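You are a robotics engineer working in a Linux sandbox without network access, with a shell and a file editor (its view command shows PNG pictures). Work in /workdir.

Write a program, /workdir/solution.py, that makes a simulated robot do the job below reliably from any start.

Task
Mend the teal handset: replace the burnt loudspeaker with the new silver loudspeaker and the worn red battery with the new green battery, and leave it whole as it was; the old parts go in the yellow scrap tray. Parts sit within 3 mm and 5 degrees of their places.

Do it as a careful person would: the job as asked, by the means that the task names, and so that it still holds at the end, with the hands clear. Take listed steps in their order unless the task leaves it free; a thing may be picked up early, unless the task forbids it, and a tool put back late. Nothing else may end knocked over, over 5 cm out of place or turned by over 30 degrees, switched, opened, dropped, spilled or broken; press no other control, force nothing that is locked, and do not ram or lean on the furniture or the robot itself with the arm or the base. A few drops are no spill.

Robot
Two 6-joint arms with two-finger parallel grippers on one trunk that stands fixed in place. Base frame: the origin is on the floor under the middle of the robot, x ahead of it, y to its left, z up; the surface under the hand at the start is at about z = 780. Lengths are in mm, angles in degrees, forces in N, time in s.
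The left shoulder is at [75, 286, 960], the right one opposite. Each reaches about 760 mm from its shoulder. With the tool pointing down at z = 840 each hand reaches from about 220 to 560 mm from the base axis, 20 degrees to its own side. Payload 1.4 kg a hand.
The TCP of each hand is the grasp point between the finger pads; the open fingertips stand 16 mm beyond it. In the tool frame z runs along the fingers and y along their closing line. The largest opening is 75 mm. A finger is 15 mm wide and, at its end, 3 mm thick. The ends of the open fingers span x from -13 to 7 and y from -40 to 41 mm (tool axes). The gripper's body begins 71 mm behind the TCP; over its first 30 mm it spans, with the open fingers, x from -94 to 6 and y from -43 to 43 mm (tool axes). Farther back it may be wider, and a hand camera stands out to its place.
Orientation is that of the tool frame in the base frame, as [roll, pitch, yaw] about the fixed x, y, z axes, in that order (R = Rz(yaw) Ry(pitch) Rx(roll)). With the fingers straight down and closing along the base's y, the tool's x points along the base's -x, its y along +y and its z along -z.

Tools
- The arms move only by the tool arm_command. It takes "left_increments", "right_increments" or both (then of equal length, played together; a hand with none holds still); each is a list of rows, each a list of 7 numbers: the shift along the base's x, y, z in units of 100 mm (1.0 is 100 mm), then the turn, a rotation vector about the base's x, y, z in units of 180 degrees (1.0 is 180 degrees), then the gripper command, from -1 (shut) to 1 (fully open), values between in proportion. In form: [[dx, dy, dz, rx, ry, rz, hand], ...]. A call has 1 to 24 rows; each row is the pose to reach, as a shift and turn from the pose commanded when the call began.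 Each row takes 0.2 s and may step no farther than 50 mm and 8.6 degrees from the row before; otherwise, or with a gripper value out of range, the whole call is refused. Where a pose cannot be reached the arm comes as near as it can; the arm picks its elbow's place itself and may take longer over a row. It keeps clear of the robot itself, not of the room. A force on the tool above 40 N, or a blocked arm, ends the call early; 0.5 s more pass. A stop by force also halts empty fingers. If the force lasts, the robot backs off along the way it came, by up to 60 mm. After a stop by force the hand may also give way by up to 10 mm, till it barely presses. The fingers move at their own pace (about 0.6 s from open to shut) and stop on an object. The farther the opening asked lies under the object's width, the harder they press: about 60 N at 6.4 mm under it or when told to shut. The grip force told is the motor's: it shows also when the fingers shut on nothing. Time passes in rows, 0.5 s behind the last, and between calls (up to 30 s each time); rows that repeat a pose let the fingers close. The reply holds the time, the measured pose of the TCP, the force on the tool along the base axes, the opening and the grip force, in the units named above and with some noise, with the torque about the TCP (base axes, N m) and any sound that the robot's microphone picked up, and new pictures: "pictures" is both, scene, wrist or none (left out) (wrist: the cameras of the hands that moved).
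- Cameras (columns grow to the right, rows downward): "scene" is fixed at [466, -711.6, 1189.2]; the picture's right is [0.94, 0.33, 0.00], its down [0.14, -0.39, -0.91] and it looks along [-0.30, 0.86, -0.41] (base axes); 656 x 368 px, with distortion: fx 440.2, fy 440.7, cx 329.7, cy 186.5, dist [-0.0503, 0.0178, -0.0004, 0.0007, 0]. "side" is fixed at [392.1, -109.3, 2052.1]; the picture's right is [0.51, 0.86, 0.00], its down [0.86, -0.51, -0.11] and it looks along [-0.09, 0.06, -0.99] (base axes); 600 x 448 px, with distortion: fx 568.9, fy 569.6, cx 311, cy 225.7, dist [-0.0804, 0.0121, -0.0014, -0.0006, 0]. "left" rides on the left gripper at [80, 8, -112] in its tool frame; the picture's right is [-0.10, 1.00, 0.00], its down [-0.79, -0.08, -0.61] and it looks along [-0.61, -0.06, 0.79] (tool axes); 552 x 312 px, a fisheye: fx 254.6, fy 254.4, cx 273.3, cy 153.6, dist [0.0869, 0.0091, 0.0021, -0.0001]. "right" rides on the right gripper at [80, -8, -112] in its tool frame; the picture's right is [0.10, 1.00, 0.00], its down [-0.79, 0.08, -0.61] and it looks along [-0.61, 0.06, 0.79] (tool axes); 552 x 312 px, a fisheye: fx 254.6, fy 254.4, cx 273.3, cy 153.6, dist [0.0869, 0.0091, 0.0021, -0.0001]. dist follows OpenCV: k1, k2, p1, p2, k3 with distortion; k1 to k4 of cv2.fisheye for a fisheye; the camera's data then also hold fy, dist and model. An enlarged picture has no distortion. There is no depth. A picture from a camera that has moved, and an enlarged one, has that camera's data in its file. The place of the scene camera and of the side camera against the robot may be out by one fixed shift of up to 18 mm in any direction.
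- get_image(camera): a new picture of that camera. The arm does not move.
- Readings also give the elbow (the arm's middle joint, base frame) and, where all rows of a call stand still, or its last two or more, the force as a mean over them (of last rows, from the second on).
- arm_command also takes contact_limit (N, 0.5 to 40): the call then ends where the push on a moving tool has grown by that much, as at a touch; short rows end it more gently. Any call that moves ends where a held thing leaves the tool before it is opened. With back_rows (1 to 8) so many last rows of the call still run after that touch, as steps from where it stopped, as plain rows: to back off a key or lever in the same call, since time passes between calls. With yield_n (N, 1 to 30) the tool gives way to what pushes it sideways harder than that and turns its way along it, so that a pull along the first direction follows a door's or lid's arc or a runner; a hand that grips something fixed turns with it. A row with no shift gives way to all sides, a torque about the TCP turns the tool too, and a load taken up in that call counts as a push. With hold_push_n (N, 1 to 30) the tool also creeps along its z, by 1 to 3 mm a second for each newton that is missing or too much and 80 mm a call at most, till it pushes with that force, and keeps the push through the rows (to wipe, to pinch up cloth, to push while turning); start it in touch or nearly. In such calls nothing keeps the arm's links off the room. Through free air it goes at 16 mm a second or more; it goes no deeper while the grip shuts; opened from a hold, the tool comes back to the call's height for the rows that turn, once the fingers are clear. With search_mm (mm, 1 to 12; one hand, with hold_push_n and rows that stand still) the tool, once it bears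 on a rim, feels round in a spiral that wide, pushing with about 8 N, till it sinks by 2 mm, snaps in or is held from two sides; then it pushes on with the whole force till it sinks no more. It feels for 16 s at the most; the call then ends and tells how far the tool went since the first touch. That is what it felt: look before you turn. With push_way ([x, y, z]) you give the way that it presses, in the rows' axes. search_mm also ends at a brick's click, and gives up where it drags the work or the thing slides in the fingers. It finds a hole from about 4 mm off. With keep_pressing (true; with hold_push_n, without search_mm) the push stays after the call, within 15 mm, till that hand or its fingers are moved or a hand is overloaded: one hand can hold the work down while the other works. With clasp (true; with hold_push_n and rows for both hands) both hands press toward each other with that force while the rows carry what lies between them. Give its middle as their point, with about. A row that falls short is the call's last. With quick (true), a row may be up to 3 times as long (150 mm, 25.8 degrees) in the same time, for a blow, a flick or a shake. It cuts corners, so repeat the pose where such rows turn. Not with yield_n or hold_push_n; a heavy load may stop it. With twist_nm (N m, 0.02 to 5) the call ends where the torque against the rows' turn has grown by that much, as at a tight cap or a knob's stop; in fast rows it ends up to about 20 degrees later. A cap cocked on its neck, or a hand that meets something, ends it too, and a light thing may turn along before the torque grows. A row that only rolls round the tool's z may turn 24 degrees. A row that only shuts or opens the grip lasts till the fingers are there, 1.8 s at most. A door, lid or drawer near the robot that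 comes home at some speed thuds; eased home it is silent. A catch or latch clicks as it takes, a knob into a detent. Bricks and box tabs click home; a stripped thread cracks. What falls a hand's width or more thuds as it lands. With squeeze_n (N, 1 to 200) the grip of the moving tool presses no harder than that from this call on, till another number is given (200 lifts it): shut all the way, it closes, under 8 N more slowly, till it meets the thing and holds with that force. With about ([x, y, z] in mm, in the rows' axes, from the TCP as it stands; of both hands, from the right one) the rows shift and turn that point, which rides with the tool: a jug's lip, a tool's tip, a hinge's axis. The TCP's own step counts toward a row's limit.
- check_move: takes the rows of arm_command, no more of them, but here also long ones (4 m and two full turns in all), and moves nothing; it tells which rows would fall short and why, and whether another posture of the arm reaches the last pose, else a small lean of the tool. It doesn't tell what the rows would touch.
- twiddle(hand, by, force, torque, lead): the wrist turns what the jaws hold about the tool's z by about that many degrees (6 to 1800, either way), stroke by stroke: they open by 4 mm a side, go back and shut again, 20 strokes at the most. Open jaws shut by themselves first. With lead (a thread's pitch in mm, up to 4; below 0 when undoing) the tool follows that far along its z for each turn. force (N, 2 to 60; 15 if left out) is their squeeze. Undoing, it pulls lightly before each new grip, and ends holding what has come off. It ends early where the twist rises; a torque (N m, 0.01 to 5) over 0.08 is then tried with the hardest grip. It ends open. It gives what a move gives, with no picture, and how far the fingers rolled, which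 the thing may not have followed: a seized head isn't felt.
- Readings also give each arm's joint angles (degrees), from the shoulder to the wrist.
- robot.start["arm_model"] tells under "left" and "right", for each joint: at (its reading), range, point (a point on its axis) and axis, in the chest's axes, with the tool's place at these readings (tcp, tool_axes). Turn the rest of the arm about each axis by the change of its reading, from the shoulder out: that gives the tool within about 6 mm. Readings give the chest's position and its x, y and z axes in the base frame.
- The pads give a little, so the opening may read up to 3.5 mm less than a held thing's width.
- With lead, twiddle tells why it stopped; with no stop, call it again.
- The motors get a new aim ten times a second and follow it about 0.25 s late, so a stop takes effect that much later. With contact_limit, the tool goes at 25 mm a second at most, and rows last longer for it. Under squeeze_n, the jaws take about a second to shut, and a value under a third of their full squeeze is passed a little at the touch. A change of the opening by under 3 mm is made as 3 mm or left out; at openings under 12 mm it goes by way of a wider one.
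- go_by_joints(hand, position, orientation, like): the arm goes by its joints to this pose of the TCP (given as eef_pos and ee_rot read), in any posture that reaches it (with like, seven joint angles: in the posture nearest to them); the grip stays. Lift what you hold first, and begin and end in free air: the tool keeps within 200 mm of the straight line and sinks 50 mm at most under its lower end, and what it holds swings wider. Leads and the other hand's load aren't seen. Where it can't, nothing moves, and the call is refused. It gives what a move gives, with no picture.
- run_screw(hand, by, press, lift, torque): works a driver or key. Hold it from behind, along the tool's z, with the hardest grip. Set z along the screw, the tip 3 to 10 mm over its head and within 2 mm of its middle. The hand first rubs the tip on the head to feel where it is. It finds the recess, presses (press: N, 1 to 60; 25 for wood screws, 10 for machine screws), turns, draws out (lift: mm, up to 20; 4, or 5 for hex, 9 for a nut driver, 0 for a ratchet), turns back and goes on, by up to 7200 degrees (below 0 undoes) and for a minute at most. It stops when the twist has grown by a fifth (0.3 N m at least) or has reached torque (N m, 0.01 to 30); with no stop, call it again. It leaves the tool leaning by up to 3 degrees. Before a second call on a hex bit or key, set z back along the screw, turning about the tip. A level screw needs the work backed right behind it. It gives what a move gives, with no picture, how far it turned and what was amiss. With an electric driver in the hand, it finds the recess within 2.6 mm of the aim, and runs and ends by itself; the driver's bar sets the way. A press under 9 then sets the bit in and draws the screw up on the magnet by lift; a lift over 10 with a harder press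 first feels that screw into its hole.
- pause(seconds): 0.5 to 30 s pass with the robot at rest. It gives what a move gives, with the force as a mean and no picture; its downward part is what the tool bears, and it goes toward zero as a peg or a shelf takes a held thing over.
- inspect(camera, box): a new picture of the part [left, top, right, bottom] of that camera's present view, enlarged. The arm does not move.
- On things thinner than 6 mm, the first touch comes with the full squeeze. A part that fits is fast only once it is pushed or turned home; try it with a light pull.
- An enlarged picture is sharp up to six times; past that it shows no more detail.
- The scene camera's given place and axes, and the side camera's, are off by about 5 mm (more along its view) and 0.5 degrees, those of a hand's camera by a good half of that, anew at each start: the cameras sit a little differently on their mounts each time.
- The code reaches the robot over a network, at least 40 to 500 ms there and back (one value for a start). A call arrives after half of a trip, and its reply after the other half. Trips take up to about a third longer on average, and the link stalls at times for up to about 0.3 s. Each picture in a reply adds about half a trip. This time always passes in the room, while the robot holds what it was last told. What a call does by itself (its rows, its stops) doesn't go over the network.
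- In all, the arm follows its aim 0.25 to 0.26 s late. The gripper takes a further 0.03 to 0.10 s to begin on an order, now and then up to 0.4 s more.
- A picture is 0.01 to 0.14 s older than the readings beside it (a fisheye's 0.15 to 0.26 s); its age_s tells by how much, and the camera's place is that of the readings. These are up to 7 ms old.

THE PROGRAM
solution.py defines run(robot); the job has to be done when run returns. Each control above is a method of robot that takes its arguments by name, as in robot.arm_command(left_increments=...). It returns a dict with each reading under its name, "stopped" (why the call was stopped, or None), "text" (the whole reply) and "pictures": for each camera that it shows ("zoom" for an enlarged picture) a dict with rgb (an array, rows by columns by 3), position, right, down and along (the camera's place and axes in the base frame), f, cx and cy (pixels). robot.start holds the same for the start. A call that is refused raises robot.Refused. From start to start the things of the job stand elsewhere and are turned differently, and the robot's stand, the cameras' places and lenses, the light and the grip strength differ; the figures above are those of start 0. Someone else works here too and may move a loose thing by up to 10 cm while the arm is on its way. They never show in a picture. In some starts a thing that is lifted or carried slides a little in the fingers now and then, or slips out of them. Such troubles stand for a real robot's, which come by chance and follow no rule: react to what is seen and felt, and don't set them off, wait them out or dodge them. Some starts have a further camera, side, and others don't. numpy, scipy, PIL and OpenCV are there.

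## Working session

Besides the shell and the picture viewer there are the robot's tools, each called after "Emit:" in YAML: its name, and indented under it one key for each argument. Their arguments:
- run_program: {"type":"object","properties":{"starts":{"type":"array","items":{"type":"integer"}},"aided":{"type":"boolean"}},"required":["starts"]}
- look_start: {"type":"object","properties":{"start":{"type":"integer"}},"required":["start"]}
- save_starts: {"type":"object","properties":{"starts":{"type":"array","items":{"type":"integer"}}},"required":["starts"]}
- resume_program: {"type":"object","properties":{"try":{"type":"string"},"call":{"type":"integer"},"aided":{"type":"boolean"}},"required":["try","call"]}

Start 0 reads:
t: 0.0
left_eef_pos: [265.2, 68.6, 997.4]
left_ee_rot: [179.9, 0.2, 179.8]
left_wrist_force: [0.2, -0.3, -0.2]
left_wrist_torque: [0.01, 0.01, 0.02]
left_opening: 75.0
left_finger_force: 0.0
left_joint angles: [43.0, 15.1, 0.0, 83.5, 81.4, 90.2, 42.8]
left_elbow: [124.9, 238.9, 1215.0]
right_eef_pos: [304.6, -137.5, 997.5]
right_ee_rot: [-179.9, 0.1, -179.8]
right_wrist_force: [-0.7, 0.5, -0.1]
right_wrist_torque: [-0.01, 0.07, -0.02]
right_opening: 75.0
right_finger_force: 0.1
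right_joint angles: [29.5, 13.1, 0.0, 85.9, 80.9, 90.2, 29.3]
right_elbow: [130.1, -260.9, 1217.1]
chest position: [0.2, 0.0, 960.0]
chest axes: [[1.0, -0.0002, 0.0], [0.0002, 1.0, 0.0], [0.0, 0.0, 1.0]]
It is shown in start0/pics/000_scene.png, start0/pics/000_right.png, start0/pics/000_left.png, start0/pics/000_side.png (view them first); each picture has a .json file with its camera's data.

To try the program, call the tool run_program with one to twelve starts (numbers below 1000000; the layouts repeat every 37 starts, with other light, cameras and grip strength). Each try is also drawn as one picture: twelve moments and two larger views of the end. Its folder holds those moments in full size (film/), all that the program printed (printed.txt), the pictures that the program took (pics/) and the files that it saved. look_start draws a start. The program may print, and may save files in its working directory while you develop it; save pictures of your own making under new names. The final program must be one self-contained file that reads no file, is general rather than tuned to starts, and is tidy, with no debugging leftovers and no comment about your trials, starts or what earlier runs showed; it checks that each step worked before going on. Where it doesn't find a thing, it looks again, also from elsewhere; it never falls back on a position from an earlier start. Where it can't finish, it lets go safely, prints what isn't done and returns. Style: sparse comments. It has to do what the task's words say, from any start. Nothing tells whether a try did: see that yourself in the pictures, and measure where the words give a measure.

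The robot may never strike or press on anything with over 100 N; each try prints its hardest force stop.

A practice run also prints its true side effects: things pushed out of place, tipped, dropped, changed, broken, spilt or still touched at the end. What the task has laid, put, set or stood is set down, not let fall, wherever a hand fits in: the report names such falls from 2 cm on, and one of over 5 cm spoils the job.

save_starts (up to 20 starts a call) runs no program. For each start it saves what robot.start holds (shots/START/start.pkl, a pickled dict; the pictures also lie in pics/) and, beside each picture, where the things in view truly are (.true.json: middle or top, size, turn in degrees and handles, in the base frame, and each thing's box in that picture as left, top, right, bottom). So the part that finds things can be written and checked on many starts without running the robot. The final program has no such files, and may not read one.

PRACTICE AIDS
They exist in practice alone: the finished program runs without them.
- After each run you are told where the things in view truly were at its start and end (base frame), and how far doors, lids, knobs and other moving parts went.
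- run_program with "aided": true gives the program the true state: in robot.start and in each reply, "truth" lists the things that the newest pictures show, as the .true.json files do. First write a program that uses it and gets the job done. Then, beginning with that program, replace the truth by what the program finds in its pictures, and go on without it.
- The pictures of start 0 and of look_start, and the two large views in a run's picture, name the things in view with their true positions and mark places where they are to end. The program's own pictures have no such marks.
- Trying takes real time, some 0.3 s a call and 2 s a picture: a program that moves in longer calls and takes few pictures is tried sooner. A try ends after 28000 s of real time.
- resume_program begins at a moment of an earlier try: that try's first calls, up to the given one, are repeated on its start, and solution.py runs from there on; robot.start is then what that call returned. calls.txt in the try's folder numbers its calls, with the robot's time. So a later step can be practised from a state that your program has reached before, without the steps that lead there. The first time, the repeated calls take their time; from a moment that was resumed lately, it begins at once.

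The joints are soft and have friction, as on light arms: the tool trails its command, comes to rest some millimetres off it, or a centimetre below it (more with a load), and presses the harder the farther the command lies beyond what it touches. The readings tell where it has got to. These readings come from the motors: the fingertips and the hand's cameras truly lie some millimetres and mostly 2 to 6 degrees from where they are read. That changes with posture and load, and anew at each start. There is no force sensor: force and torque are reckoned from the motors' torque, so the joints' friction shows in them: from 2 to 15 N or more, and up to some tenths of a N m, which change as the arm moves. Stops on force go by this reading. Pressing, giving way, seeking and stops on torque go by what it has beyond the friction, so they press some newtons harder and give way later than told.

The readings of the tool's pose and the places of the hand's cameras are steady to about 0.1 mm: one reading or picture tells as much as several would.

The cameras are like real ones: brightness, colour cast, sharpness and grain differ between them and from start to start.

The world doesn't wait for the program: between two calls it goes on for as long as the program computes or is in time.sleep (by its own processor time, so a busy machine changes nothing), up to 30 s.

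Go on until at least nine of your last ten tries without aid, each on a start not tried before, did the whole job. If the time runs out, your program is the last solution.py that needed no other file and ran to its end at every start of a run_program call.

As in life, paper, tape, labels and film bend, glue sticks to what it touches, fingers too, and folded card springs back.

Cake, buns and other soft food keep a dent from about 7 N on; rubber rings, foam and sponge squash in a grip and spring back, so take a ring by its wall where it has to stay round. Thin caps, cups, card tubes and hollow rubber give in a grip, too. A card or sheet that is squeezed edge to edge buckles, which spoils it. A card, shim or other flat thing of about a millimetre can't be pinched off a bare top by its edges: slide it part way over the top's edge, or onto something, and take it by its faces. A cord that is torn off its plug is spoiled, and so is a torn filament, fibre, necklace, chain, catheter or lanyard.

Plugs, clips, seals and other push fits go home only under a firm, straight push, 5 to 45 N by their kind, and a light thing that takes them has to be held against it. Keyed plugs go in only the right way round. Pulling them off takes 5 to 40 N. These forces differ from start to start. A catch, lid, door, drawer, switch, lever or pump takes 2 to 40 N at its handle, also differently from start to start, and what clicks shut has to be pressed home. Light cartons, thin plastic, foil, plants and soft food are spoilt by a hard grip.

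```bash
cd /workdir; ls -laR . | head -50; cat start0/pics/*.json | head -200; nproc; free -g; python3 -c "import cv2, numpy, scipy; print(cv2.__version__, numpy.__version__, scipy.__version__)"
```

```text
.:
total 16
drwxr-xr-x  4 agent agent 4096 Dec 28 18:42 .
drwxr-xr-x 22 root  root  4096 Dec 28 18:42 ..
drwxr-xr-x  2 agent agent 4096 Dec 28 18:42 pics
drwxr-xr-x  3 agent agent 4096 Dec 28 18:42 start0

./pics:
total 8
drwxr-xr-x 2 agent agent 4096 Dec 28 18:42 .
drwxr-xr-x 4 agent agent 4096 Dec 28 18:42 ..

./start0:
total 12
drwxr-xr-x 3 agent agent 4096 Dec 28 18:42 .
drwxr-xr-x 4 agent agent 4096 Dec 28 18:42 ..
drwxr-xr-x 2 agent agent 4096 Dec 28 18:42 pics

./start0/pics:
total 1336
drwxr-xr-x 2 agent agent   4096 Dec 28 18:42 .
drwxr-xr-x 3 agent agent   4096 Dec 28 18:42 ..
-rw-r--r-- 1 agent agent    269 Jan  1  1970 000_left.json
-rw-r--r-- 1 agent agent 258128 Jan  1  1970 000_left.png
-rw-r--r-- 1 agent agent    272 Jan  1  1970 000_right.json
-rw-r--r-- 1 agent agent 266263 Jan  1  1970 000_right.png
-rw-r--r-- 1 agent agent    270 Jan  1  1970 000_scene.json
-rw-r--r-- 1 agent agent 368875 Jan  1  1970 000_scene.png
-rw-r--r-- 1 agent agent    273 Jan  1  1970 000_side.json
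-rw-r--r-- 1 agent agent 435932 Jan  1  1970 000_side.png
{"position": [186.2, 76.1, 1109.0], "right": [0.1005, 0.995, 0.0021], "down": [0.7858, -0.0807, 0.6131], "along": [0.6102, -0.0599, -0.79], "f": 254.6, "cx": 273.3, "cy": 153.6, "fy": 254.4, "dist": [0.0869, 0.0091, 0.0021, -0.0001], "model": "fisheye", "age_s": 0.176}{"position": [223.7, -145.0, 1108.4], "right": [-0.0998, 0.995, -0.0027], "down": [0.7866, 0.0806, 0.6121], "along": [0.6093, 0.059, -0.7907], "f": 254.6, "cx": 273.3, "cy": 153.6, "fy": 254.4, "dist": [0.0869, 0.0091, 0.0021, -0.0001], "model": "fisheye", "age_s": 0.203}{"position": [466.0, -711.6, 1189.2], "right": [0.9429, 0.333, 0.0], "down": [0.1366, -0.3867, -0.912], "along": [-0.3037, 0.86, -0.4101], "f": 440.2, "cx": 329.7, "cy": 186.5, "fy": 440.7, "dist": [-0.0503, 0.0178, -0.0004, 0.0007, 0], "model": "radial", "age_s": 0.04}{"position": [392.1, -109.3, 2052.1], "right": [0.5088, 0.8609, 0.0], "down": [0.8557, -0.5058, -0.1092], "along": [-0.094, 0.0556, -0.994], "f": 568.9, "cx": 311.0, "cy": 225.7, "fy": 569.6, "dist": [-0.0804, 0.0121, -0.0014, -0.0006, 0], "model": "radial", "age_s": 0.05}2
               total        used        free      shared  buff/cache   available
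Mem:               3           0           3           0           0           3
Swap:              0           0           0
4.12.0 2.3.5 1.16.1
```

View /workdir/start0/pics/000_scene.png

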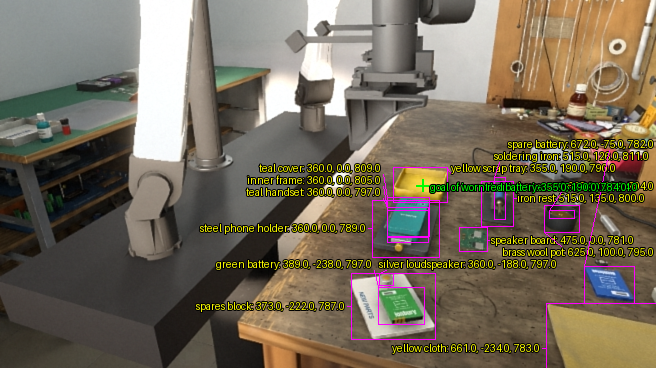

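View /workdir/start0/pics/000_right.png

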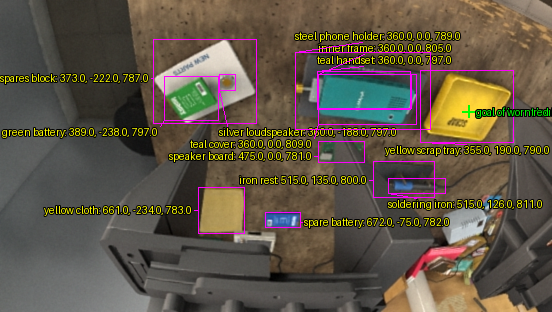

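View /workdir/start0/pics/000_left.png

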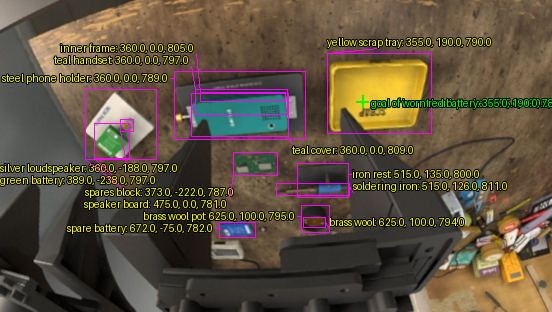

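View /workdir/start0/pics/000_side.png

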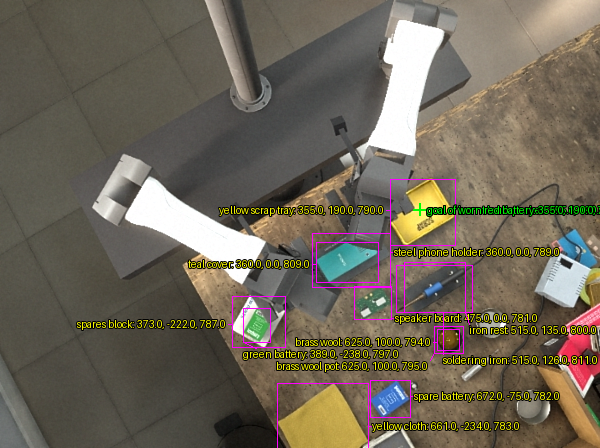

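Emit:
save_starts:
  starts: [0,1,2,3,4,5,6,7,8,9,10,11,12,13,14,15,16,17,18,19]

```text
shots/0: start.pkl, pics/000_scene.true.json, pics/000_right.true.json, pics/000_left.true.json, pics/000_side.true.json
shots/1: start.pkl, pics/000_scene.true.json, pics/000_right.true.json, pics/000_left.true.json, pics/000_side.true.json
shots/2: start.pkl, pics/000_scene.true.json, pics/000_right.true.json, pics/000_left.true.json, pics/000_side.true.json
shots/3: start.pkl, pics/000_scene.true.json, pics/000_right.true.json, pics/000_left.true.json, pics/000_side.true.json
shots/4: start.pkl, pics/000_scene.true.json, pics/000_right.true.json, pics/000_left.true.json, pics/000_side.true.json
shots/5: start.pkl, pics/000_scene.true.json, pics/000_right.true.json, pics/000_left.true.json, pics/000_side.true.json
shots/6: start.pkl, pics/000_scene.true.json, pics/000_right.true.json, pics/000_left.true.json, pics/000_side.true.json
shots/7: start.pkl, pics/000_scene.true.json, pics/000_right.true.json, pics/000_left.true.json, pics/000_side.true.json
shots/8: start.pkl, pics/000_scene.true.json, pics/000_right.true.json, pics/000_left.true.json, pics/000_side.true.json
shots/9: start.pkl, pics/000_scene.true.json, pics/000_right.true.json, pics/000_left.true.json, pics/000_side.true.json
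shots/10: start.pkl, pics/000_scene.true.json, pics/000_right.true.json, pics/000_left.true.json, pics/000_side.true.json
shots/11: start.pkl, pics/000_scene.true.json, pics/000_right.true.json, pics/000_left.true.json, pics/000_side.true.json
shots/12: start.pkl, pics/000_scene.true.json, pics/000_right.true.json, pics/000_left.true.json, pics/000_side.true.json
shots/13: start.pkl, pics/000_scene.true.json, pics/000_right.true.json, pics/000_left.true.json, pics/000_side.true.json
shots/14: start.pkl, pics/000_scene.true.json, pics/000_right.true.json, pics/000_left.true.json, pics/000_side.true.json
shots/15: start.pkl, pics/000_scene.true.json, pics/000_right.true.json, pics/000_left.true.json, pics/000_side.true.json
shots/16: start.pkl, pics/000_scene.true.json, pics/000_right.true.json, pics/000_left.true.json, pics/000_side.true.json
shots/17: start.pkl, pics/000_scene.true.json, pics/000_right.true.json, pics/000_left.true.json, pics/000_side.true.json
shots/18: start.pkl, pics/000_scene.true.json, pics/000_right.true.json, pics/000_left.true.json, pics/000_side.true.json
shots/19: start.pkl, pics/000_scene.true.json, pics/000_right.true.json, pics/000_left.true.json, pics/000_side.true.json
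```

```bash
cd /workdir; ls shots/0 shots/0/pics; cat shots/0/pics/000_scene.true.json | python3 -m json.tool --compact; python3 -c "
import pickle
d=pickle.load(open('shots/0/start.pkl','rb'))
for k,v in d.items():
    if k=='pictures':
        for c,p in v.items(): print(c,{a:(b if a!='rgb' else b.shape) for a,b in p.items()})
    else: print(k,v)
"
```

```text
shots/0:
pics
start.pkl

shots/0/pics:
000_left.json
000_left.png
000_left.true.json
000_right.json
000_right.png
000_right.true.json
000_scene.json
000_scene.png
000_scene.true.json
000_side.json
000_side.png
000_side.true.json
{"time_s":0.0,"things":[{"name":"silver loudspeaker","centre":[360.0,-188.0,797.0],"size":[20.0,20.0,6.0],"yaw":-60.0,"tilt":0,"foot_top_z":[794.0,800.0],"box":[379,273,393,285]},{"name":"green battery","centre":[389.0,-238.0,797.0],"size":[61.0,42.0,6.0],"yaw":-60.0,"tilt":0,"foot_top_z":[794.0,800.0],"box":[378,287,424,324]},{"name":"teal handset","centre":[360.0,0.0,797.0],"size":[126.0,54.0,9.0],"yaw":-90.0,"tilt":0,"foot_top_z":[792.0,801.0],"box":[387,207,428,242]},{"name":"inner frame","centre":[360.0,0.0,805.0],"size":[126.0,54.0,12.0],"yaw":-90.0,"tilt":0,"foot_top_z":[799.0,811.0],"box":[387,210,428,237]},{"name":"teal cover","centre":[360.0,0.0,809.0],"size":[127.0,55.0,9.0],"yaw":-90.0,"tilt":0,"foot_top_z":[804.0,813.0],"box":[387,197,429,236]},{"name":"yellow scrap tray","top":[355.0,190.0,784.0],"size":[124.0,94.0],"yaw":-90.0},{"name":"steel phone holder","centre":[360.0,0.0,789.0],"size":[175.0,90.0,19.0],"yaw":-90.0,"tilt":0,"foot_top_z":[780.0,799.0],"box":[372,200,439,257]},{"name":"spares block","centre":[373.0,-222.0,787.0],"size":[119.0,83.0,14.0],"yaw":-60.0,"tilt":0,"foot_top_z":[780.0,794.0],"box":[351,273,435,339]},{"name":"yellow scrap tray","centre":[355.0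,190.0,790.0],"size":[130.0,100.0,20.0],"yaw":-90.0,"tilt":0,"foot_top_z":[780.0,800.0],"box":[393,167,447,202]},{"name":"speaker board","centre":[475.0,0.0,781.0],"size":[70.0,44.0,2.0],"yaw":-90.0,"tilt":0,"foot_top_z":[780.0,782.0],"box":[459,227,487,251]},{"name":"soldering iron","centre":[515.0,126.0,811.0],"size":[18.0,18.0,190.0],"yaw":0.0,"tilt":90,"foot_top_z":[799.0,823.0],"box":[494,177,505,219]},{"name":"iron rest","centre":[515.0,135.0,800.0],"size":[128.0,54.0,40.0],"yaw":-90.0,"tilt":0,"foot_top_z":[780.0,820.0],"box":[481,181,513,226]},{"name":"brass wool","centre":[625.0,100.0,794.0],"corners":[[646.0,92.0,796.0],[628.0,122.0,797.0],[604.0,108.0,796.0],[622.0,78.0,797.0]],"top_z":804.0,"box":[549,210,574,218]},{"name":"brass wool pot","centre":[625.0,100.0,795.0],"size":[56.0,53.0,30.0],"yaw":-90.0,"tilt":0,"foot_top_z":[780.0,810.0],"box":[544,205,579,232]},{"name":"yellow cloth","centre":[661.0,-234.0,783.0],"corners":[[737.0,-304.0,784.0],[724.0,-161.0,783.0],[580.0,-162.0,787.0],[590.0,-309.0,783.0]],"top_z":787.0,"own_corners":[[580.0,-162.0,787.0],[590.0,-309.0,783.0],[737.0,-304.0,784.0],[724.0,-161.0,783.0]],"lies_open":1.0,"box":[546,303,663,377]},{"name":"spare battery","centre":[672.0,-75.0,782.0],"size":[71.0,48.0,5.0],"yaw":94.0,"tilt":0,"foot_top_z":[780.0,785.0],"box":[584,266,634,303]}]}
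stopped None
text t: 0.0
left_eef_pos: [265.2, 68.6, 997.4]
left_ee_rot: [179.9, 0.2, 179.8]
left_wrist_force: [0.2, -0.3, -0.2]
left_wrist_torque: [0.01, 0.01, 0.02]
left_opening: 75.0
left_finger_force: 0.0
left_joint angles: [43.0, 15.1, 0.0, 83.5, 81.4, 90.2, 42.8]
left_elbow: [124.9, 238.9, 1215.0]
right_eef_pos: [304.6, -137.5, 997.5]
right_ee_rot: [-179.9, 0.1, -179.8]
right_wrist_force: [-0.7, 0.5, -0.1]
right_wrist_torque: [-0.01, 0.07, -0.02]
right_opening: 75.0
right_finger_force: 0.1
right_joint angles: [29.5, 13.1, 0.0, 85.9, 80.9, 90.2, 29.3]
right_elbow: [130.1, -260.9, 1217.1]
chest position: [0.2, 0.0, 960.0]
chest axes: [[1.0, -0.0002, 0.0], [0.0002, 1.0, 0.0], [0.0, 0.0, 1.0]]
t 0.0
left_eef_pos [265.2, 68.6, 997.4]
left_ee_rot [179.9, 0.2, 179.8]
left_wrist_force [0.2, -0.3, -0.2]
left_wrist_torque [0.01, 0.01, 0.02]
left_opening 75.0
left_finger_force 0.0
left_joint angles [43.0, 15.1, 0.0, 83.5, 81.4, 90.2, 42.8]
left_elbow [124.9, 238.9, 1215.0]
right_eef_pos [304.6, -137.5, 997.5]
right_ee_rot [-179.9, 0.1, -179.8]
right_wrist_force [-0.7, 0.5, -0.1]
right_wrist_torque [-0.01, 0.07, -0.02]
right_opening 75.0
right_finger_force 0.1
right_joint angles [29.5, 13.1, 0.0, 85.9, 80.9, 90.2, 29.3]
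right_elbow [130.1, -260.9, 1217.1]
chest position [0.2, 0.0, 960.0]
chest axes [[1.0, -0.0002, 0.0], [0.0002, 1.0, 0.0], [0.0, 0.0, 1.0]]
scene {'position': array([ 466. , -711.6, 1189.2]), 'right': array([0.9429, 0.333 , 0.    ]), 'down': array([ 0.1366, -0.3867, -0.912 ]), 'along': array([-0.3037,  0.86  , -0.4101]), 'f': 440.2, 'cx': 329.7, 'cy': 186.5, 'fy': 440.7, 'dist': array([-0.0503,  0.0178, -0.0004,  0.0007,  0.    ]), 'model': 'radial', 'age_s': 0.04, 'rgb': (368, 656, 3)}
right {'position': array([ 223.7, -145. , 1108.4]), 'right': array([-0.0998,  0.995 , -0.0027]), 'down': array([0.7866, 0.0806, 0.6121]), 'along': array([ 0.6093,  0.059 , -0.7907]), 'f': 254.6, 'cx': 273.3, 'cy': 153.6, 'fy': 254.4, 'dist': array([ 0.0869,  0.0091,  0.0021, -0.0001]), 'model': 'fisheye', 'age_s': 0.203, 'rgb': (312, 552, 3)}
left {'position': array([ 186.2,   76.1, 1109. ]), 'right': array([0.1005, 0.995 , 0.0021]), 'down': array([ 0.7858, -0.0807,  0.6131]), 'along': array([ 0.6102, -0.0599, -0.79  ]), 'f': 254.6, 'cx': 273.3, 'cy': 153.6, 'fy': 254.4, 'dist': array([ 0.0869,  0.0091,  0.0021, -0.0001]), 'model': 'fisheye', 'age_s': 0.176, 'rgb': (312, 552, 3)}
side {'position': array([ 392.1, -109.3, 2052.1]), 'right': array([0.5088, 0.8609, 0.    ]), 'down': array([ 0.8557, -0.5058, -0.1092]), 'along': array([-0.094 ,  0.0556, -0.994 ]), 'f': 568.9, 'cx': 311.0, 'cy': 225.7, 'fy': 569.6, 'dist': array([-0.0804,  0.0121, -0.0014, -0.0006,  0.    ]), 'model': 'radial', 'age_s': 0.05, 'rgb': (448, 600, 3)}
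arm_model {'left': {'at': [42.97, 15.08, 0.0, 83.48, 81.4, 90.2, 42.83], 'range': [[-148.0, 173.0], [-88.0, 118.0], [0.0, 0.0], [2.0, 175.0], [-88.0, 88.0], [2.0, 178.0], [-118.0, 118.0]], 'point': [[60.0, 300.0, -40.9], [74.6, 286.3, 0.0], [74.6, 286.3, 0.0], [124.9, 239.5, 254.9], [308.7, 68.3, 277.8], [337.6, 41.4, 203.8], [308.8, 68.4, 168.5]], 'axis': [[0.0, 0.0, -1.0], [0.6816, 0.7317, 0.0], [0.0, 0.0, 0.0], [0.6816, 0.7317, 0.0], [0.6816, 0.7317, 0.0], [0.7317, -0.6816, 0.0006], [-0.0029, -0.0022, 1.0]], 'slides': [False, False, False, False, False, False, False], 'tcp': [265.2, 68.8, 37.3], 'tool_axes': [[-1.0, 0.0024, -0.0029], [0.0024, 1.0, 0.0022], [0.0029, 0.0022, -1.0]]}, 'right': {'at': [29.47, 13.12, 0.0, 85.93, 80.92, 90.17, 29.28], 'range': [[-148.0, 173.0], [-88.0, 118.0], [0.0, 0.0], [2.0, 175.0], [-88.0, 88.0], [2.0, 178.0], [-118.0, 118.0]], 'point': [[60.0, -300.0, -40.9], [77.4, -290.1, 0.0], [77.4, -290.1, 0.0], [129.6, -260.7, 257.1], [348.4, -137.0, 277.8], [382.9, -117.5, 203.8], [348.5, -137.1, 168.5]], 'axis': [[0.0, 0.0, 1.0], [-0.492, 0.8706, 0.0], [0.0, 0.0, 0.0], [-0.492, 0.8706, 0.0], [-0.492, 0.8706, 0.0], [-0.8706, -0.492, -0.0005], [0.0019, -0.0024, -1.0]], 'slides': [False, False, False, False, False, False, False], 'tcp': [304.8, -137.5, 37.4], 'tool_axes': [[-1.0, -0.0034, -0.0019], [-0.0034, 1.0, -0.0024], [0.0019, -0.0024, -1.0]]}}
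```

```bash
cd /workdir; cat > ov.py <<'E'
import pickle, json, glob, numpy as np
for s in range(20):
    d=pickle.load(open(f'shots/{s}/start.pkl','rb'))
    T={}
    for f in glob.glob(f'shots/{s}/pics/*.true.json'):
        for t in json.load(open(f))['things']:
            if 'centre' in t: T[t['name']]=t
    print('---',s,d['left_eef_pos'],d['right_eef_pos'],d['chest position'],list(d['pictures']), [ (p['rgb'].shape[:2],p['f']) for p in d['pictures'].values()], d['pictures']['scene']['position'])
    for n,t in T.items():
        print('    ',n,t['centre'],t.get('size'),t.get('yaw'))
E
python3 ov.py
```

```text
--- 0 [265.2, 68.6, 997.4] [304.6, -137.5, 997.5] [0.2, 0.0, 960.0] ['scene', 'right', 'left', 'side'] [((368, 656), 440.2), ((312, 552), 254.6), ((312, 552), 254.6), ((448, 600), 568.9)] [ 466.  -711.6 1189.2]
     silver loudspeaker [360.0, -188.0, 797.0] [20.0, 20.0, 6.0] -60.0
     green battery [389.0, -238.0, 797.0] [61.0, 42.0, 6.0] -60.0
     teal handset [360.0, 0.0, 797.0] [126.0, 54.0, 9.0] -90.0
     inner frame [360.0, 0.0, 805.0] [126.0, 54.0, 12.0] -90.0
     teal cover [360.0, 0.0, 809.0] [127.0, 55.0, 9.0] -90.0
     steel phone holder [360.0, 0.0, 789.0] [175.0, 90.0, 19.0] -90.0
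     spares block [373.0, -222.0, 787.0] [119.0, 83.0, 14.0] -60.0
     yellow scrap tray [355.0, 190.0, 790.0] [130.0, 100.0, 20.0] -90.0
     speaker board [475.0, 0.0, 781.0] [70.0, 44.0, 2.0] -90.0
     soldering iron [515.0, 126.0, 811.0] [18.0, 18.0, 190.0] 0.0
     iron rest [515.0, 135.0, 800.0] [128.0, 54.0, 40.0] -90.0
     brass wool [625.0, 100.0, 794.0] None None
     brass wool pot [625.0, 100.0, 795.0] [56.0, 53.0, 30.0] -90.0
     yellow cloth [661.0, -234.0, 783.0] None None
     spare battery [672.0, -75.0, 782.0] [71.0, 48.0, 5.0] 94.0
--- 1 [318.3, 233.1, 997.4] [260.3, -83.9, 1028.7] [0.0, 0.1, 959.8] ['scene', 'right', 'left', 'side'] [((368, 656), 476.8), ((312, 552), 254.6), ((312, 552), 254.6), ((448, 600), 481.4)] [ 225.1  800.4 1163.7]
     silver loudspeaker [569.0, -84.0, 797.0] [20.0, 20.0, 6.0] -102.0
     green battery [557.0, -141.0, 797.0] [61.0, 42.0, 6.0] -102.0
     teal handset [510.0, 100.0, 797.0] [126.0, 54.0, 9.0] -90.0
     inner frame [510.0, 100.0, 805.0] [126.0, 54.0, 12.0] -90.0
     teal cover [510.0, 100.0, 809.0] [127.0, 55.0, 9.0] -90.0
     yellow scrap tray [505.0, 290.0, 790.0] [130.0, 100.0, 20.0] -90.0
     steel phone holder [510.0, 100.0, 789.0] [175.0, 90.0, 19.0] -90.0
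     spares block [555.0, -118.0, 787.0] [119.0, 83.0, 14.0] -102.0
     soldering iron [665.0, 226.0, 811.0] [18.0, 18.0, 190.0] 0.0
     speaker board [625.0, 100.0, 781.0] [70.0, 44.0, 2.0] -90.0
     iron rest [665.0, 235.0, 800.0] [128.0, 54.0, 40.0] -90.0
--- 2 [259.9, 85.7, 997.7] [252.9, -471.6, 996.9] [-0.1, -0.2, 960.0] ['scene', 'right', 'left', 'side'] [((368, 656), 476.8), ((312, 552), 254.6), ((312, 552), 254.6), ((448, 600), 449.1)] [ 901.7 -742.9 1065.5]
     silver loudspeaker [507.0, -185.0, 797.0] [20.0, 20.0, 6.0] -70.0
     green battery [527.0, -239.0, 797.0] [61.0, 42.0, 6.0] -70.0
     teal handset [460.0, 0.0, 797.0] [126.0, 54.0, 9.0] -90.0
     inner frame [460.0, 0.0, 805.0] [126.0, 54.0, 12.0] -90.0
     teal cover [460.0, 0.0, 809.0] [127.0, 55.0, 9.0] -90.0
     yellow scrap tray [455.0, 190.0, 790.0] [130.0, 100.0, 20.0] -90.0
     steel phone holder [460.0, 0.0, 789.0] [175.0, 90.0, 19.0] -90.0
     speaker board [575.0, 0.0, 781.0] [70.0, 44.0, 2.0] -90.0
     soldering iron [615.0, 126.0, 811.0] [18.0, 18.0, 190.0] 0.0
     iron rest [615.0, 135.0, 800.0] [128.0, 54.0, 40.0] -90.0
     spares block [513.0, -220.0, 787.0] [119.0, 83.0, 14.0] -70.0
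--- 3 [262.7, 75.4, 997.6] [324.7, -224.3, 997.5] [0.2, 0.1, 959.8] ['scene', 'right', 'left', 'side'] [((368, 656), 458.6), ((312, 552), 254.6), ((312, 552), 254.6), ((448, 600), 568.9)] [ 226.2  650.1 1213.9]
     silver loudspeaker [430.0, -233.0, 797.0] [20.0, 20.0, 6.0] -80.0
     green battery [441.0, -290.0, 797.0] [61.0, 42.0, 6.0] -80.0
     teal handset [410.0, -50.0, 797.0] [126.0, 54.0, 9.0] -90.0
     inner frame [410.0, -50.0, 805.0] [126.0, 54.0, 12.0] -90.0
     teal cover [410.0, -50.0, 809.0] [127.0, 55.0, 9.0] -90.0
     spares block [431.0, -270.0, 787.0] [119.0, 83.0, 14.0] -80.0
     yellow scrap tray [405.0, 140.0, 790.0] [130.0, 100.0, 20.0] -90.0
     steel phone holder [410.0, -50.0, 789.0] [175.0, 90.0, 19.0] -90.0
     speaker board [525.0, -50.0, 781.0] [70.0, 44.0, 2.0] -90.0
     soldering iron [565.0, 76.0, 811.0] [18.0, 18.0, 190.0] 0.0
     iron rest [565.0, 85.0, 800.0] [128.0, 54.0, 40.0] -90.0
     yellow cloth [711.0, -284.0, 783.0] None None
     iron cord [552.0, 348.0, 786.0] None None
--- 4 [267.4, 59.3, 997.4] [313.3, -238.7, 997.7] [0.0, -0.0, 960.0] ['scene', 'right', 'left', 'side'] [((368, 656), 433.0), ((312, 552), 254.6), ((312, 552), 254.6), ((448, 600), 568.9)] [ 512.   562.8 1242.3]
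     silver loudspeaker [282.0, -222.0, 797.0] [20.0, 20.0, 6.0] -82.0
     green battery [290.0, -279.0, 797.0] [61.0, 42.0, 6.0] -82.0
     teal handset [360.0, -50.0, 797.0] [126.0, 54.0, 9.0] -90.0
     inner frame [360.0, -50.0, 805.0] [126.0, 54.0, 12.0] -90.0
     teal cover [360.0, -50.0, 809.0] [127.0, 55.0, 9.0] -90.0
     spares block [281.0, -258.0, 787.0] [119.0, 83.0, 14.0] -82.0
     yellow scrap tray [355.0, 140.0, 790.0] [130.0, 100.0, 20.0] -90.0
     steel phone holder [360.0, -50.0, 789.0] [175.0, 90.0, 19.0] -90.0
     soldering iron [515.0, 76.0, 811.0] [18.0, 18.0, 190.0] 0.0
     speaker board [475.0, -50.0, 781.0] [70.0, 44.0, 2.0] -90.0
     iron rest [515.0, 85.0, 800.0] [128.0, 54.0, 40.0] -90.0
     brass wool [625.0, 50.0, 794.0] None None
     yellow cloth [661.0, -284.0, 783.0] None None
     brass wool pot [625.0, 50.0, 795.0] [56.0, 53.0, 30.0] -90.0
     iron cord [502.0, 348.0, 786.0] None None
--- 5 [259.5, 82.3, 997.7] [311.7, -119.2, 997.8] [-0.0, -0.1, 960.1] ['scene', 'right', 'left', 'side'] [((368, 656), 476.8), ((312, 552), 254.6), ((312, 552), 254.6), ((448, 600), 568.9)] [ 898.1  386.2 1068.9]
     silver loudspeaker [348.0, -190.0, 797.0] [20.0, 20.0, 6.0] -117.0
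     green battery [322.0, -241.0, 797.0] [61.0, 42.0, 6.0] -117.0
     teal handset [410.0, 0.0, 797.0] [126.0, 54.0, 9.0] -90.0
     inner frame [410.0, 0.0, 805.0] [126.0, 54.0, 12.0] -90.0
     teal cover [410.0, 0.0, 809.0] [127.0, 55.0, 9.0] -90.0
     spares block [326.0, -219.0, 787.0] [119.0, 83.0, 14.0] -117.0
     steel phone holder [410.0, 0.0, 789.0] [175.0, 90.0, 19.0] -90.0
     yellow scrap tray [405.0, 190.0, 790.0] [130.0, 100.0, 20.0] -90.0
     speaker board [525.0, 0.0, 781.0] [70.0, 44.0, 2.0] -90.0
     soldering iron [565.0, 126.0, 811.0] [18.0, 18.0, 190.0] 0.0
     iron rest [565.0, 135.0, 800.0] [128.0, 54.0, 40.0] -90.0
--- 6 [260.4, 82.8, 997.7] [308.7, -127.6, 997.6] [-0.1, 0.0, 960.1] ['scene', 'right', 'left', 'side'] [((368, 656), 467.2), ((312, 552), 254.6), ((312, 552), 254.6), ((448, 600), 568.9)] [ 400.7 -747.8 1121.6]
     silver loudspeaker [398.0, -186.0, 797.0] [20.0, 20.0, 6.0] -73.0
     green battery [414.0, -242.0, 797.0] [61.0, 42.0, 6.0] -73.0
     teal handset [410.0, 0.0, 797.0] [126.0, 54.0, 9.0] -90.0
     inner frame [410.0, 0.0, 805.0] [126.0, 54.0, 12.0] -90.0
     teal cover [410.0, 0.0, 809.0] [127.0, 55.0, 9.0] -90.0
     spares block [402.0, -222.0, 787.0] [119.0, 83.0, 14.0] -73.0
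     steel phone holder [410.0, 0.0, 789.0] [175.0, 90.0, 19.0] -90.0
     yellow scrap tray [405.0, 190.0, 790.0] [130.0, 100.0, 20.0] -90.0
     speaker board [525.0, 0.0, 781.0] [70.0, 44.0, 2.0] -90.0
     soldering iron [565.0, 126.0, 811.0] [18.0, 18.0, 190.0] 0.0
     iron rest [565.0, 135.0, 800.0] [128.0, 54.0, 40.0] -90.0
--- 7 [251.4, 105.8, 1024.9] [268.8, -446.0, 995.9] [0.1, -0.0, 960.0] ['scene', 'right', 'left', 'side'] [((368, 656), 476.8), ((312, 552), 254.6), ((312, 552), 254.6), ((448, 600), 568.9)] [ 906.1 -570.4 1239.3]
     silver loudspeaker [410.0, -139.0, 797.0] [20.0, 20.0, 6.0] -104.0
     green battery [396.0, -195.0, 797.0] [61.0, 42.0, 6.0] -104.0
     teal handset [410.0, 50.0, 797.0] [126.0, 54.0, 9.0] -90.0
     inner frame [410.0, 50.0, 805.0] [126.0, 54.0, 12.0] -90.0
     teal cover [410.0, 50.0, 809.0] [127.0, 55.0, 9.0] -90.0
     steel phone holder [410.0, 50.0, 789.0] [175.0, 90.0, 19.0] -90.0
     yellow scrap tray [405.0, 240.0, 790.0] [130.0, 100.0, 20.0] -90.0
     spares block [396.0, -173.0, 787.0] [119.0, 83.0, 14.0] -104.0
     speaker board [525.0, 50.0, 781.0] [70.0, 44.0, 2.0] -90.0
     soldering iron [565.0, 176.0, 811.0] [18.0, 18.0, 190.0] 0.0
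     iron rest [565.0, 185.0, 800.0] [128.0, 54.0, 40.0] -90.0
--- 8 [285.4, 174.4, 997.2] [270.2, -446.7, 995.8] [-0.1, -0.0, 960.1] ['scene', 'right', 'left', 'side'] [((368, 656), 476.8), ((312, 552), 254.6), ((312, 552), 254.6), ((448, 600), 568.9)] [-247.1  887.8 1265.2]
     silver loudspeaker [467.0, -104.0, 797.0] [20.0, 20.0, 6.0] -76.0
     green battery [481.0, -160.0, 797.0] [61.0, 42.0, 6.0] -76.0
     teal handset [510.0, 50.0, 797.0] [126.0, 54.0, 9.0] -90.0
     inner frame [510.0, 50.0, 805.0] [126.0, 54.0, 12.0] -90.0
     teal cover [510.0, 50.0, 809.0] [127.0, 55.0, 9.0] -90.0
     yellow scrap tray [505.0, 240.0, 790.0] [130.0, 100.0, 20.0] -90.0
     steel phone holder [510.0, 50.0, 789.0] [175.0, 90.0, 19.0] -90.0
     speaker board [625.0, 50.0, 781.0] [70.0, 44.0, 2.0] -90.0
     spares block [470.0, -140.0, 787.0] [119.0, 83.0, 14.0] -76.0
     soldering iron [665.0, 176.0, 811.0] [18.0, 18.0, 190.0] 0.0
     iron rest [665.0, 185.0, 800.0] [128.0, 54.0, 40.0] -90.0
--- 9 [331.3, 215.0, 997.5] [265.0, -66.6, 997.6] [-0.1, -0.1, 960.1] ['scene', 'right', 'left', 'side'] [((368, 656), 476.8), ((312, 552), 254.6), ((312, 552), 254.6), ((448, 600), 568.9)] [ 860.5  448.7 1077.9]
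     silver loudspeaker [268.0, -89.0, 797.0] [20.0, 20.0, 6.0] -65.0
     green battery [293.0, -141.0, 797.0] [61.0, 42.0, 6.0] -65.0
     teal handset [360.0, 100.0, 797.0] [126.0, 54.0, 9.0] -90.0
     inner frame [360.0, 100.0, 805.0] [126.0, 54.0, 12.0] -90.0
     teal cover [360.0, 100.0, 809.0] [127.0, 55.0, 9.0] -90.0
     spares block [278.0, -124.0, 787.0] [119.0, 83.0, 14.0] -65.0
     yellow scrap tray [355.0, 290.0, 790.0] [130.0, 100.0, 20.0] -90.0
     steel phone holder [360.0, 100.0, 789.0] [175.0, 90.0, 19.0] -90.0
     soldering iron [515.0, 226.0, 811.0] [18.0, 18.0, 190.0] 0.0
     iron rest [515.0, 235.0, 800.0] [128.0, 54.0, 40.0] -90.0
     speaker board [475.0, 100.0, 781.0] [70.0, 44.0, 2.0] -90.0
     brass wool [625.0, 200.0, 794.0] None None
     brass wool pot [625.0, 200.0, 795.0] [56.0, 53.0, 30.0] -90.0
     screw dish [645.0, 300.0, 787.0] [64.0, 61.0, 14.0] -90.0
     iron cord [502.0, 498.0, 786.0] None None
--- 10 [308.8, 126.8, 997.8] [306.4, -134.6, 997.5] [0.1, 0.0, 960.1] ['scene', 'right', 'left', 'side'] [((368, 656), 457.0), ((312, 552), 254.6), ((312, 552), 254.6), ((448, 600), 568.9)] [ 606.4 -597.3 1195.4]
     silver loudspeaker [314.0, -173.0, 797.0] [20.0, 20.0, 6.0] -105.0
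     green battery [300.0, -229.0, 797.0] [61.0, 42.0, 6.0] -105.0
     teal handset [360.0, 0.0, 797.0] [126.0, 54.0, 9.0] -90.0
     inner frame [360.0, 0.0, 805.0] [126.0, 54.0, 12.0] -90.0
     teal cover [360.0, 0.0, 809.0] [127.0, 55.0, 9.0] -90.0
     spares block [299.0, -206.0, 787.0] [119.0, 83.0, 14.0] -105.0
     yellow scrap tray [355.0, 190.0, 790.0] [130.0, 100.0, 20.0] -90.0
     steel phone holder [360.0, 0.0, 789.0] [175.0, 90.0, 19.0] -90.0
     soldering iron [515.0, 126.0, 811.0] [18.0, 18.0, 190.0] 0.0
     iron rest [515.0, 135.0, 800.0] [128.0, 54.0, 40.0] -90.0
     speaker board [475.0, 0.0, 781.0] [70.0, 44.0, 2.0] -90.0
     brass wool [625.0, 100.0, 794.0] None None
     brass wool pot [625.0, 100.0, 795.0] [56.0, 53.0, 30.0] -90.0
     iron cord [502.0, 398.0, 786.0] None None
     screw dish [645.0, 200.0, 787.0] [64.0, 61.0, 14.0] -90.0
--- 11 [250.1, 109.0, 1030.8] [271.9, -450.6, 997.3] [0.1, 0.0, 960.1] ['scene', 'right', 'left', 'side'] [((368, 656), 476.8), ((312, 552), 254.6), ((312, 552), 254.6), ((448, 600), 568.9)] [ 555.  -832.6 1261.1]
     silver loudspeaker [489.0, -123.0, 797.0] [20.0, 20.0, 6.0] -82.0
     green battery [496.0, -181.0, 797.0] [61.0, 42.0, 6.0] -82.0
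     teal handset [460.0, 50.0, 797.0] [126.0, 54.0, 9.0] -90.0
     inner frame [460.0, 50.0, 805.0] [126.0, 54.0, 12.0] -90.0
     teal cover [460.0, 50.0, 809.0] [127.0, 55.0, 9.0] -90.0
     steel phone holder [460.0, 50.0, 789.0] [175.0, 90.0, 19.0] -90.0
     yellow scrap tray [455.0, 240.0, 790.0] [130.0, 100.0, 20.0] -90.0
     speaker board [575.0, 50.0, 781.0] [70.0, 44.0, 2.0] -90.0
     spares block [488.0, -160.0, 787.0] [119.0, 83.0, 14.0] -82.0
     soldering iron [615.0, 176.0, 811.0] [18.0, 18.0, 190.0] 0.0
     iron rest [615.0, 185.0, 800.0] [128.0, 54.0, 40.0] -90.0
--- 12 [324.8, 223.8, 997.5] [285.4, -423.0, 995.1] [0.2, 0.1, 960.2] ['scene', 'right', 'left', 'side'] [((368, 656), 440.5), ((312, 552), 254.6), ((312, 552), 254.6), ((448, 600), 553.3)] [ 473.2  790.4 1118.4]
     silver loudspeaker [442.0, -59.0, 797.0] [20.0, 20.0, 6.0] -65.0
     green battery [466.0, -112.0, 797.0] [61.0, 42.0, 6.0] -65.0
     teal handset [460.0, 100.0, 797.0] [126.0, 54.0, 9.0] -90.0
     inner frame [460.0, 100.0, 805.0] [126.0, 54.0, 12.0] -90.0
     teal cover [460.0, 100.0, 809.0] [127.0, 55.0, 9.0] -90.0
     yellow scrap tray [455.0, 290.0, 790.0] [130.0, 100.0, 20.0] -90.0
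     steel phone holder [460.0, 100.0, 789.0] [175.0, 90.0, 19.0] -90.0
     soldering iron [615.0, 226.0, 811.0] [18.0, 18.0, 190.0] 0.0
     speaker board [575.0, 100.0, 781.0] [70.0, 44.0, 2.0] -90.0
     iron rest [615.0, 235.0, 800.0] [128.0, 54.0, 40.0] -90.0
     spares block [452.0, -94.0, 787.0] [119.0, 83.0, 14.0] -65.0
     iron cord [602.0, 498.0, 786.0] None None
--- 13 [269.8, 45.2, 997.4] [323.0, -227.5, 997.3] [0.1, 0.1, 959.8] ['scene', 'right', 'left', 'side'] [((368, 656), 441.7), ((312, 552), 254.6), ((312, 552), 254.6), ((448, 600), 529.0)] [ 922.7 -553.1 1221.7]
     silver loudspeaker [538.0, -230.0, 797.0] [20.0, 20.0, 6.0] -84.0
     green battery [545.0, -288.0, 797.0] [61.0, 42.0, 6.0] -84.0
     teal handset [460.0, -50.0, 797.0] [126.0, 54.0, 9.0] -90.0
     inner frame [460.0, -50.0, 805.0] [126.0, 54.0, 12.0] -90.0
     teal cover [460.0, -50.0, 809.0] [127.0, 55.0, 9.0] -90.0
     steel phone holder [460.0, -50.0, 789.0] [175.0, 90.0, 19.0] -90.0
     yellow scrap tray [455.0, 140.0, 790.0] [130.0, 100.0, 20.0] -90.0
     spares block [536.0, -266.0, 787.0] [119.0, 83.0, 14.0] -84.0
     speaker board [575.0, -50.0, 781.0] [70.0, 44.0, 2.0] -90.0
     soldering iron [615.0, 76.0, 811.0] [18.0, 18.0, 190.0] 0.0
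     iron rest [615.0, 85.0, 800.0] [128.0, 54.0, 40.0] -90.0
--- 14 [324.2, 278.6, 997.3] [290.9, -414.6, 1017.5] [-0.1, 0.0, 960.2] ['scene', 'right', 'left', 'side'] [((368, 656), 476.8), ((312, 552), 254.6), ((312, 552), 254.6), ((448, 600), 535.4)] [ 735.1 -714.6 1150.9]
     silver loudspeaker [429.0, -60.0, 797.0] [20.0, 20.0, 6.0] -103.0
     green battery [416.0, -117.0, 797.0] [61.0, 42.0, 6.0] -103.0
     teal handset [360.0, 100.0, 797.0] [126.0, 54.0, 9.0] -90.0
     inner frame [360.0, 100.0, 805.0] [126.0, 54.0, 12.0] -90.0
     teal cover [360.0, 100.0, 809.0] [127.0, 55.0, 9.0] -90.0
     yellow scrap tray [355.0, 290.0, 790.0] [130.0, 100.0, 20.0] -90.0
     soldering iron [515.0, 226.0, 811.0] [18.0, 18.0, 190.0] 0.0
     steel phone holder [360.0, 100.0, 789.0] [175.0, 90.0, 19.0] -90.0
     iron rest [515.0, 235.0, 800.0] [128.0, 54.0, 40.0] -90.0
     speaker board [475.0, 100.0, 781.0] [70.0, 44.0, 2.0] -90.0
     iron cord [502.0, 498.0, 786.0] None None
     brass wool [625.0, 200.0, 794.0] None None
     brass wool pot [625.0, 200.0, 795.0] [56.0, 53.0, 30.0] -90.0
     screw dish [645.0, 300.0, 787.0] [64.0, 61.0, 14.0] -90.0
     spares block [415.0, -94.0, 787.0] [119.0, 83.0, 14.0] -103.0
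--- 15 [262.3, 79.0, 997.3] [231.8, -486.7, 1033.0] [0.1, 0.1, 960.0] ['scene', 'right', 'left', 'side'] [((368, 656), 476.8), ((312, 552), 254.6), ((312, 552), 254.6), ((448, 600), 510.2)] [  96.  -879.8 1096.3]
     silver loudspeaker [537.0, -236.0, 797.0] [20.0, 20.0, 6.0] -86.0
     green battery [542.0, -294.0, 797.0] [61.0, 42.0, 6.0] -86.0
     teal handset [460.0, -50.0, 797.0] [126.0, 54.0, 9.0] -90.0
     inner frame [460.0, -50.0, 805.0] [126.0, 54.0, 12.0] -90.0
     teal cover [460.0, -50.0, 809.0] [127.0, 55.0, 9.0] -90.0
     yellow scrap tray [455.0, 140.0, 790.0] [130.0, 100.0, 20.0] -90.0
     steel phone holder [460.0, -50.0, 789.0] [175.0, 90.0, 19.0] -90.0
     soldering iron [615.0, 76.0, 811.0] [18.0, 18.0, 190.0] 0.0
     speaker board [575.0, -50.0, 781.0] [70.0, 44.0, 2.0] -90.0
     iron rest [615.0, 85.0, 800.0] [128.0, 54.0, 40.0] -90.0
     spares block [534.0, -272.0, 787.0] [119.0, 83.0, 14.0] -86.0
--- 16 [268.2, 52.3, 997.8] [232.5, -491.1, 1018.3] [0.0, -0.1, 960.1] ['scene', 'right', 'left', 'side'] [((368, 656), 444.2), ((312, 552), 254.6), ((312, 552), 254.6), ((448, 600), 538.2)] [ 163.8  616.2 1171. ]
     silver loudspeaker [455.0, -215.0, 797.0] [20.0, 20.0, 6.0] -67.0
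     green battery [477.0, -269.0, 797.0] [61.0, 42.0, 6.0] -67.0
     teal handset [410.0, -50.0, 797.0] [126.0, 54.0, 9.0] -90.0
     inner frame [410.0, -50.0, 805.0] [126.0, 54.0, 12.0] -90.0
     teal cover [410.0, -50.0, 809.0] [127.0, 55.0, 9.0] -90.0
     yellow scrap tray [405.0, 140.0, 790.0] [130.0, 100.0, 20.0] -90.0
     steel phone holder [410.0, -50.0, 789.0] [175.0, 90.0, 19.0] -90.0
     soldering iron [565.0, 76.0, 811.0] [18.0, 18.0, 190.0] 0.0
     speaker board [525.0, -50.0, 781.0] [70.0, 44.0, 2.0] -90.0
     iron rest [565.0, 85.0, 800.0] [128.0, 54.0, 40.0] -90.0
     spares block [463.0, -251.0, 787.0] [119.0, 83.0, 14.0] -67.0
     brass wool [675.0, 50.0, 794.0] None None
--- 17 [263.7, 71.9, 997.2] [319.6, -232.5, 997.4] [0.1, -0.1, 960.0] ['scene', 'right', 'left', 'side'] [((368, 656), 451.9), ((312, 552), 254.6), ((312, 552), 254.6), ((448, 600), 568.9)] [ 588.3  540.  1206.9]
     silver loudspeaker [302.0, -215.0, 797.0] [20.0, 20.0, 6.0] -113.0
     green battery [279.0, -268.0, 797.0] [61.0, 42.0, 6.0] -113.0
     teal handset [360.0, -50.0, 797.0] [126.0, 54.0, 9.0] -90.0
     inner frame [360.0, -50.0, 805.0] [126.0, 54.0, 12.0] -90.0
     teal cover [360.0, -50.0, 809.0] [127.0, 55.0, 9.0] -90.0
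     spares block [282.0, -245.0, 787.0] [119.0, 83.0, 14.0] -113.0
     yellow scrap tray [355.0, 140.0, 790.0] [130.0, 100.0, 20.0] -90.0
     steel phone holder [360.0, -50.0, 789.0] [175.0, 90.0, 19.0] -90.0
     soldering iron [515.0, 76.0, 811.0] [18.0, 18.0, 190.0] 0.0
     speaker board [475.0, -50.0, 781.0] [70.0, 44.0, 2.0] -90.0
     iron rest [515.0, 85.0, 800.0] [128.0, 54.0, 40.0] -90.0
     yellow cloth [661.0, -284.0, 783.0] None None
     brass wool [625.0, 50.0, 794.0] None None
     brass wool pot [625.0, 50.0, 795.0] [56.0, 53.0, 30.0] -90.0
     iron cord [502.0, 348.0, 786.0] None None
--- 18 [316.1, 237.6, 997.3] [263.3, -72.5, 997.5] [-0.2, 0.1, 960.0] ['scene', 'right', 'left', 'side'] [((368, 656), 476.8), ((312, 552), 254.6), ((312, 552), 254.6), ((448, 600), 568.9)] [ 326.1 1174.  1098.7]
     silver loudspeaker [360.0, -82.0, 797.0] [20.0, 20.0, 6.0] -118.0
     green battery [333.0, -133.0, 797.0] [61.0, 42.0, 6.0] -118.0
     teal handset [410.0, 100.0, 797.0] [126.0, 54.0, 9.0] -90.0
     inner frame [410.0, 100.0, 805.0] [126.0, 54.0, 12.0] -90.0
     teal cover [410.0, 100.0, 809.0] [127.0, 55.0, 9.0] -90.0
     spares block [338.0, -111.0, 787.0] [119.0, 83.0, 14.0] -118.0
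     yellow scrap tray [405.0, 290.0, 790.0] [130.0, 100.0, 20.0] -90.0
     steel phone holder [410.0, 100.0, 789.0] [175.0, 90.0, 19.0] -90.0
     soldering iron [565.0, 226.0, 811.0] [18.0, 18.0, 190.0] 0.0
     iron rest [565.0, 235.0, 800.0] [128.0, 54.0, 40.0] -90.0
     speaker board [525.0, 100.0, 781.0] [70.0, 44.0, 2.0] -90.0
     iron cord [552.0, 498.0, 786.0] None None
     brass wool [675.0, 200.0, 794.0] None None
     brass wool pot [675.0, 200.0, 795.0] [56.0, 53.0, 30.0] -90.0
     screw dish [695.0, 300.0, 787.0] [64.0, 61.0, 14.0] -90.0
--- 19 [332.7, 211.2, 997.8] [271.3, -444.8, 996.3] [-0.2, 0.1, 960.1] ['scene', 'right', 'left', 'side'] [((368, 656), 447.6), ((312, 552), 254.6), ((312, 552), 254.6), ((448, 600), 554.9)] [ 628.3  664.6 1158.5]
     silver loudspeaker [343.0, -127.0, 797.0] [20.0, 20.0, 6.0] -59.0
     green battery [373.0, -177.0, 797.0] [61.0, 42.0, 6.0] -59.0
     teal handset [410.0, 50.0, 797.0] [126.0, 54.0, 9.0] -90.0
     inner frame [410.0, 50.0, 805.0] [126.0, 54.0, 12.0] -90.0
     teal cover [410.0, 50.0, 809.0] [127.0, 55.0, 9.0] -90.0
     yellow scrap tray [405.0, 240.0, 790.0] [130.0, 100.0, 20.0] -90.0
     steel phone holder [410.0, 50.0, 789.0] [175.0, 90.0, 19.0] -90.0
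     soldering iron [565.0, 176.0, 811.0] [18.0, 18.0, 190.0] 0.0
     iron rest [565.0, 185.0, 800.0] [128.0, 54.0, 40.0] -90.0
     speaker board [525.0, 50.0, 781.0] [70.0, 44.0, 2.0] -90.0
     spares block [356.0, -161.0, 787.0] [119.0, 83.0, 14.0] -59.0
     iron cord [552.0, 448.0, 786.0] None None
     brass wool [675.0, 150.0, 794.0] None None
     brass wool pot [675.0, 150.0, 795.0] [56.0, 53.0, 30.0] -90.0
     screw dish [695.0, 250.0, 787.0] [64.0, 61.0, 14.0] -90.0
```

```bash
cd /workdir; python3 -c "
import cv2, numpy as np
ims=[]
for s in [0,1,2,3]:
    a=cv2.imread(f'shots/{s}/pics/000_right.png'); b=cv2.imread(f'shots/{s}/pics/000_left.png')
    ims.append(np.hstack([a,b]))
cv2.imwrite('pics/m1.png',np.vstack(ims))
a=cv2.imread('shots/0/pics/000_scene.png')[150:350,330:530]
cv2.imwrite('pics/m2.png',cv2.resize(a,None,fx=5,fy=5,interpolation=cv2.INTER_CUBIC))
"
```

```text
(no output)
```

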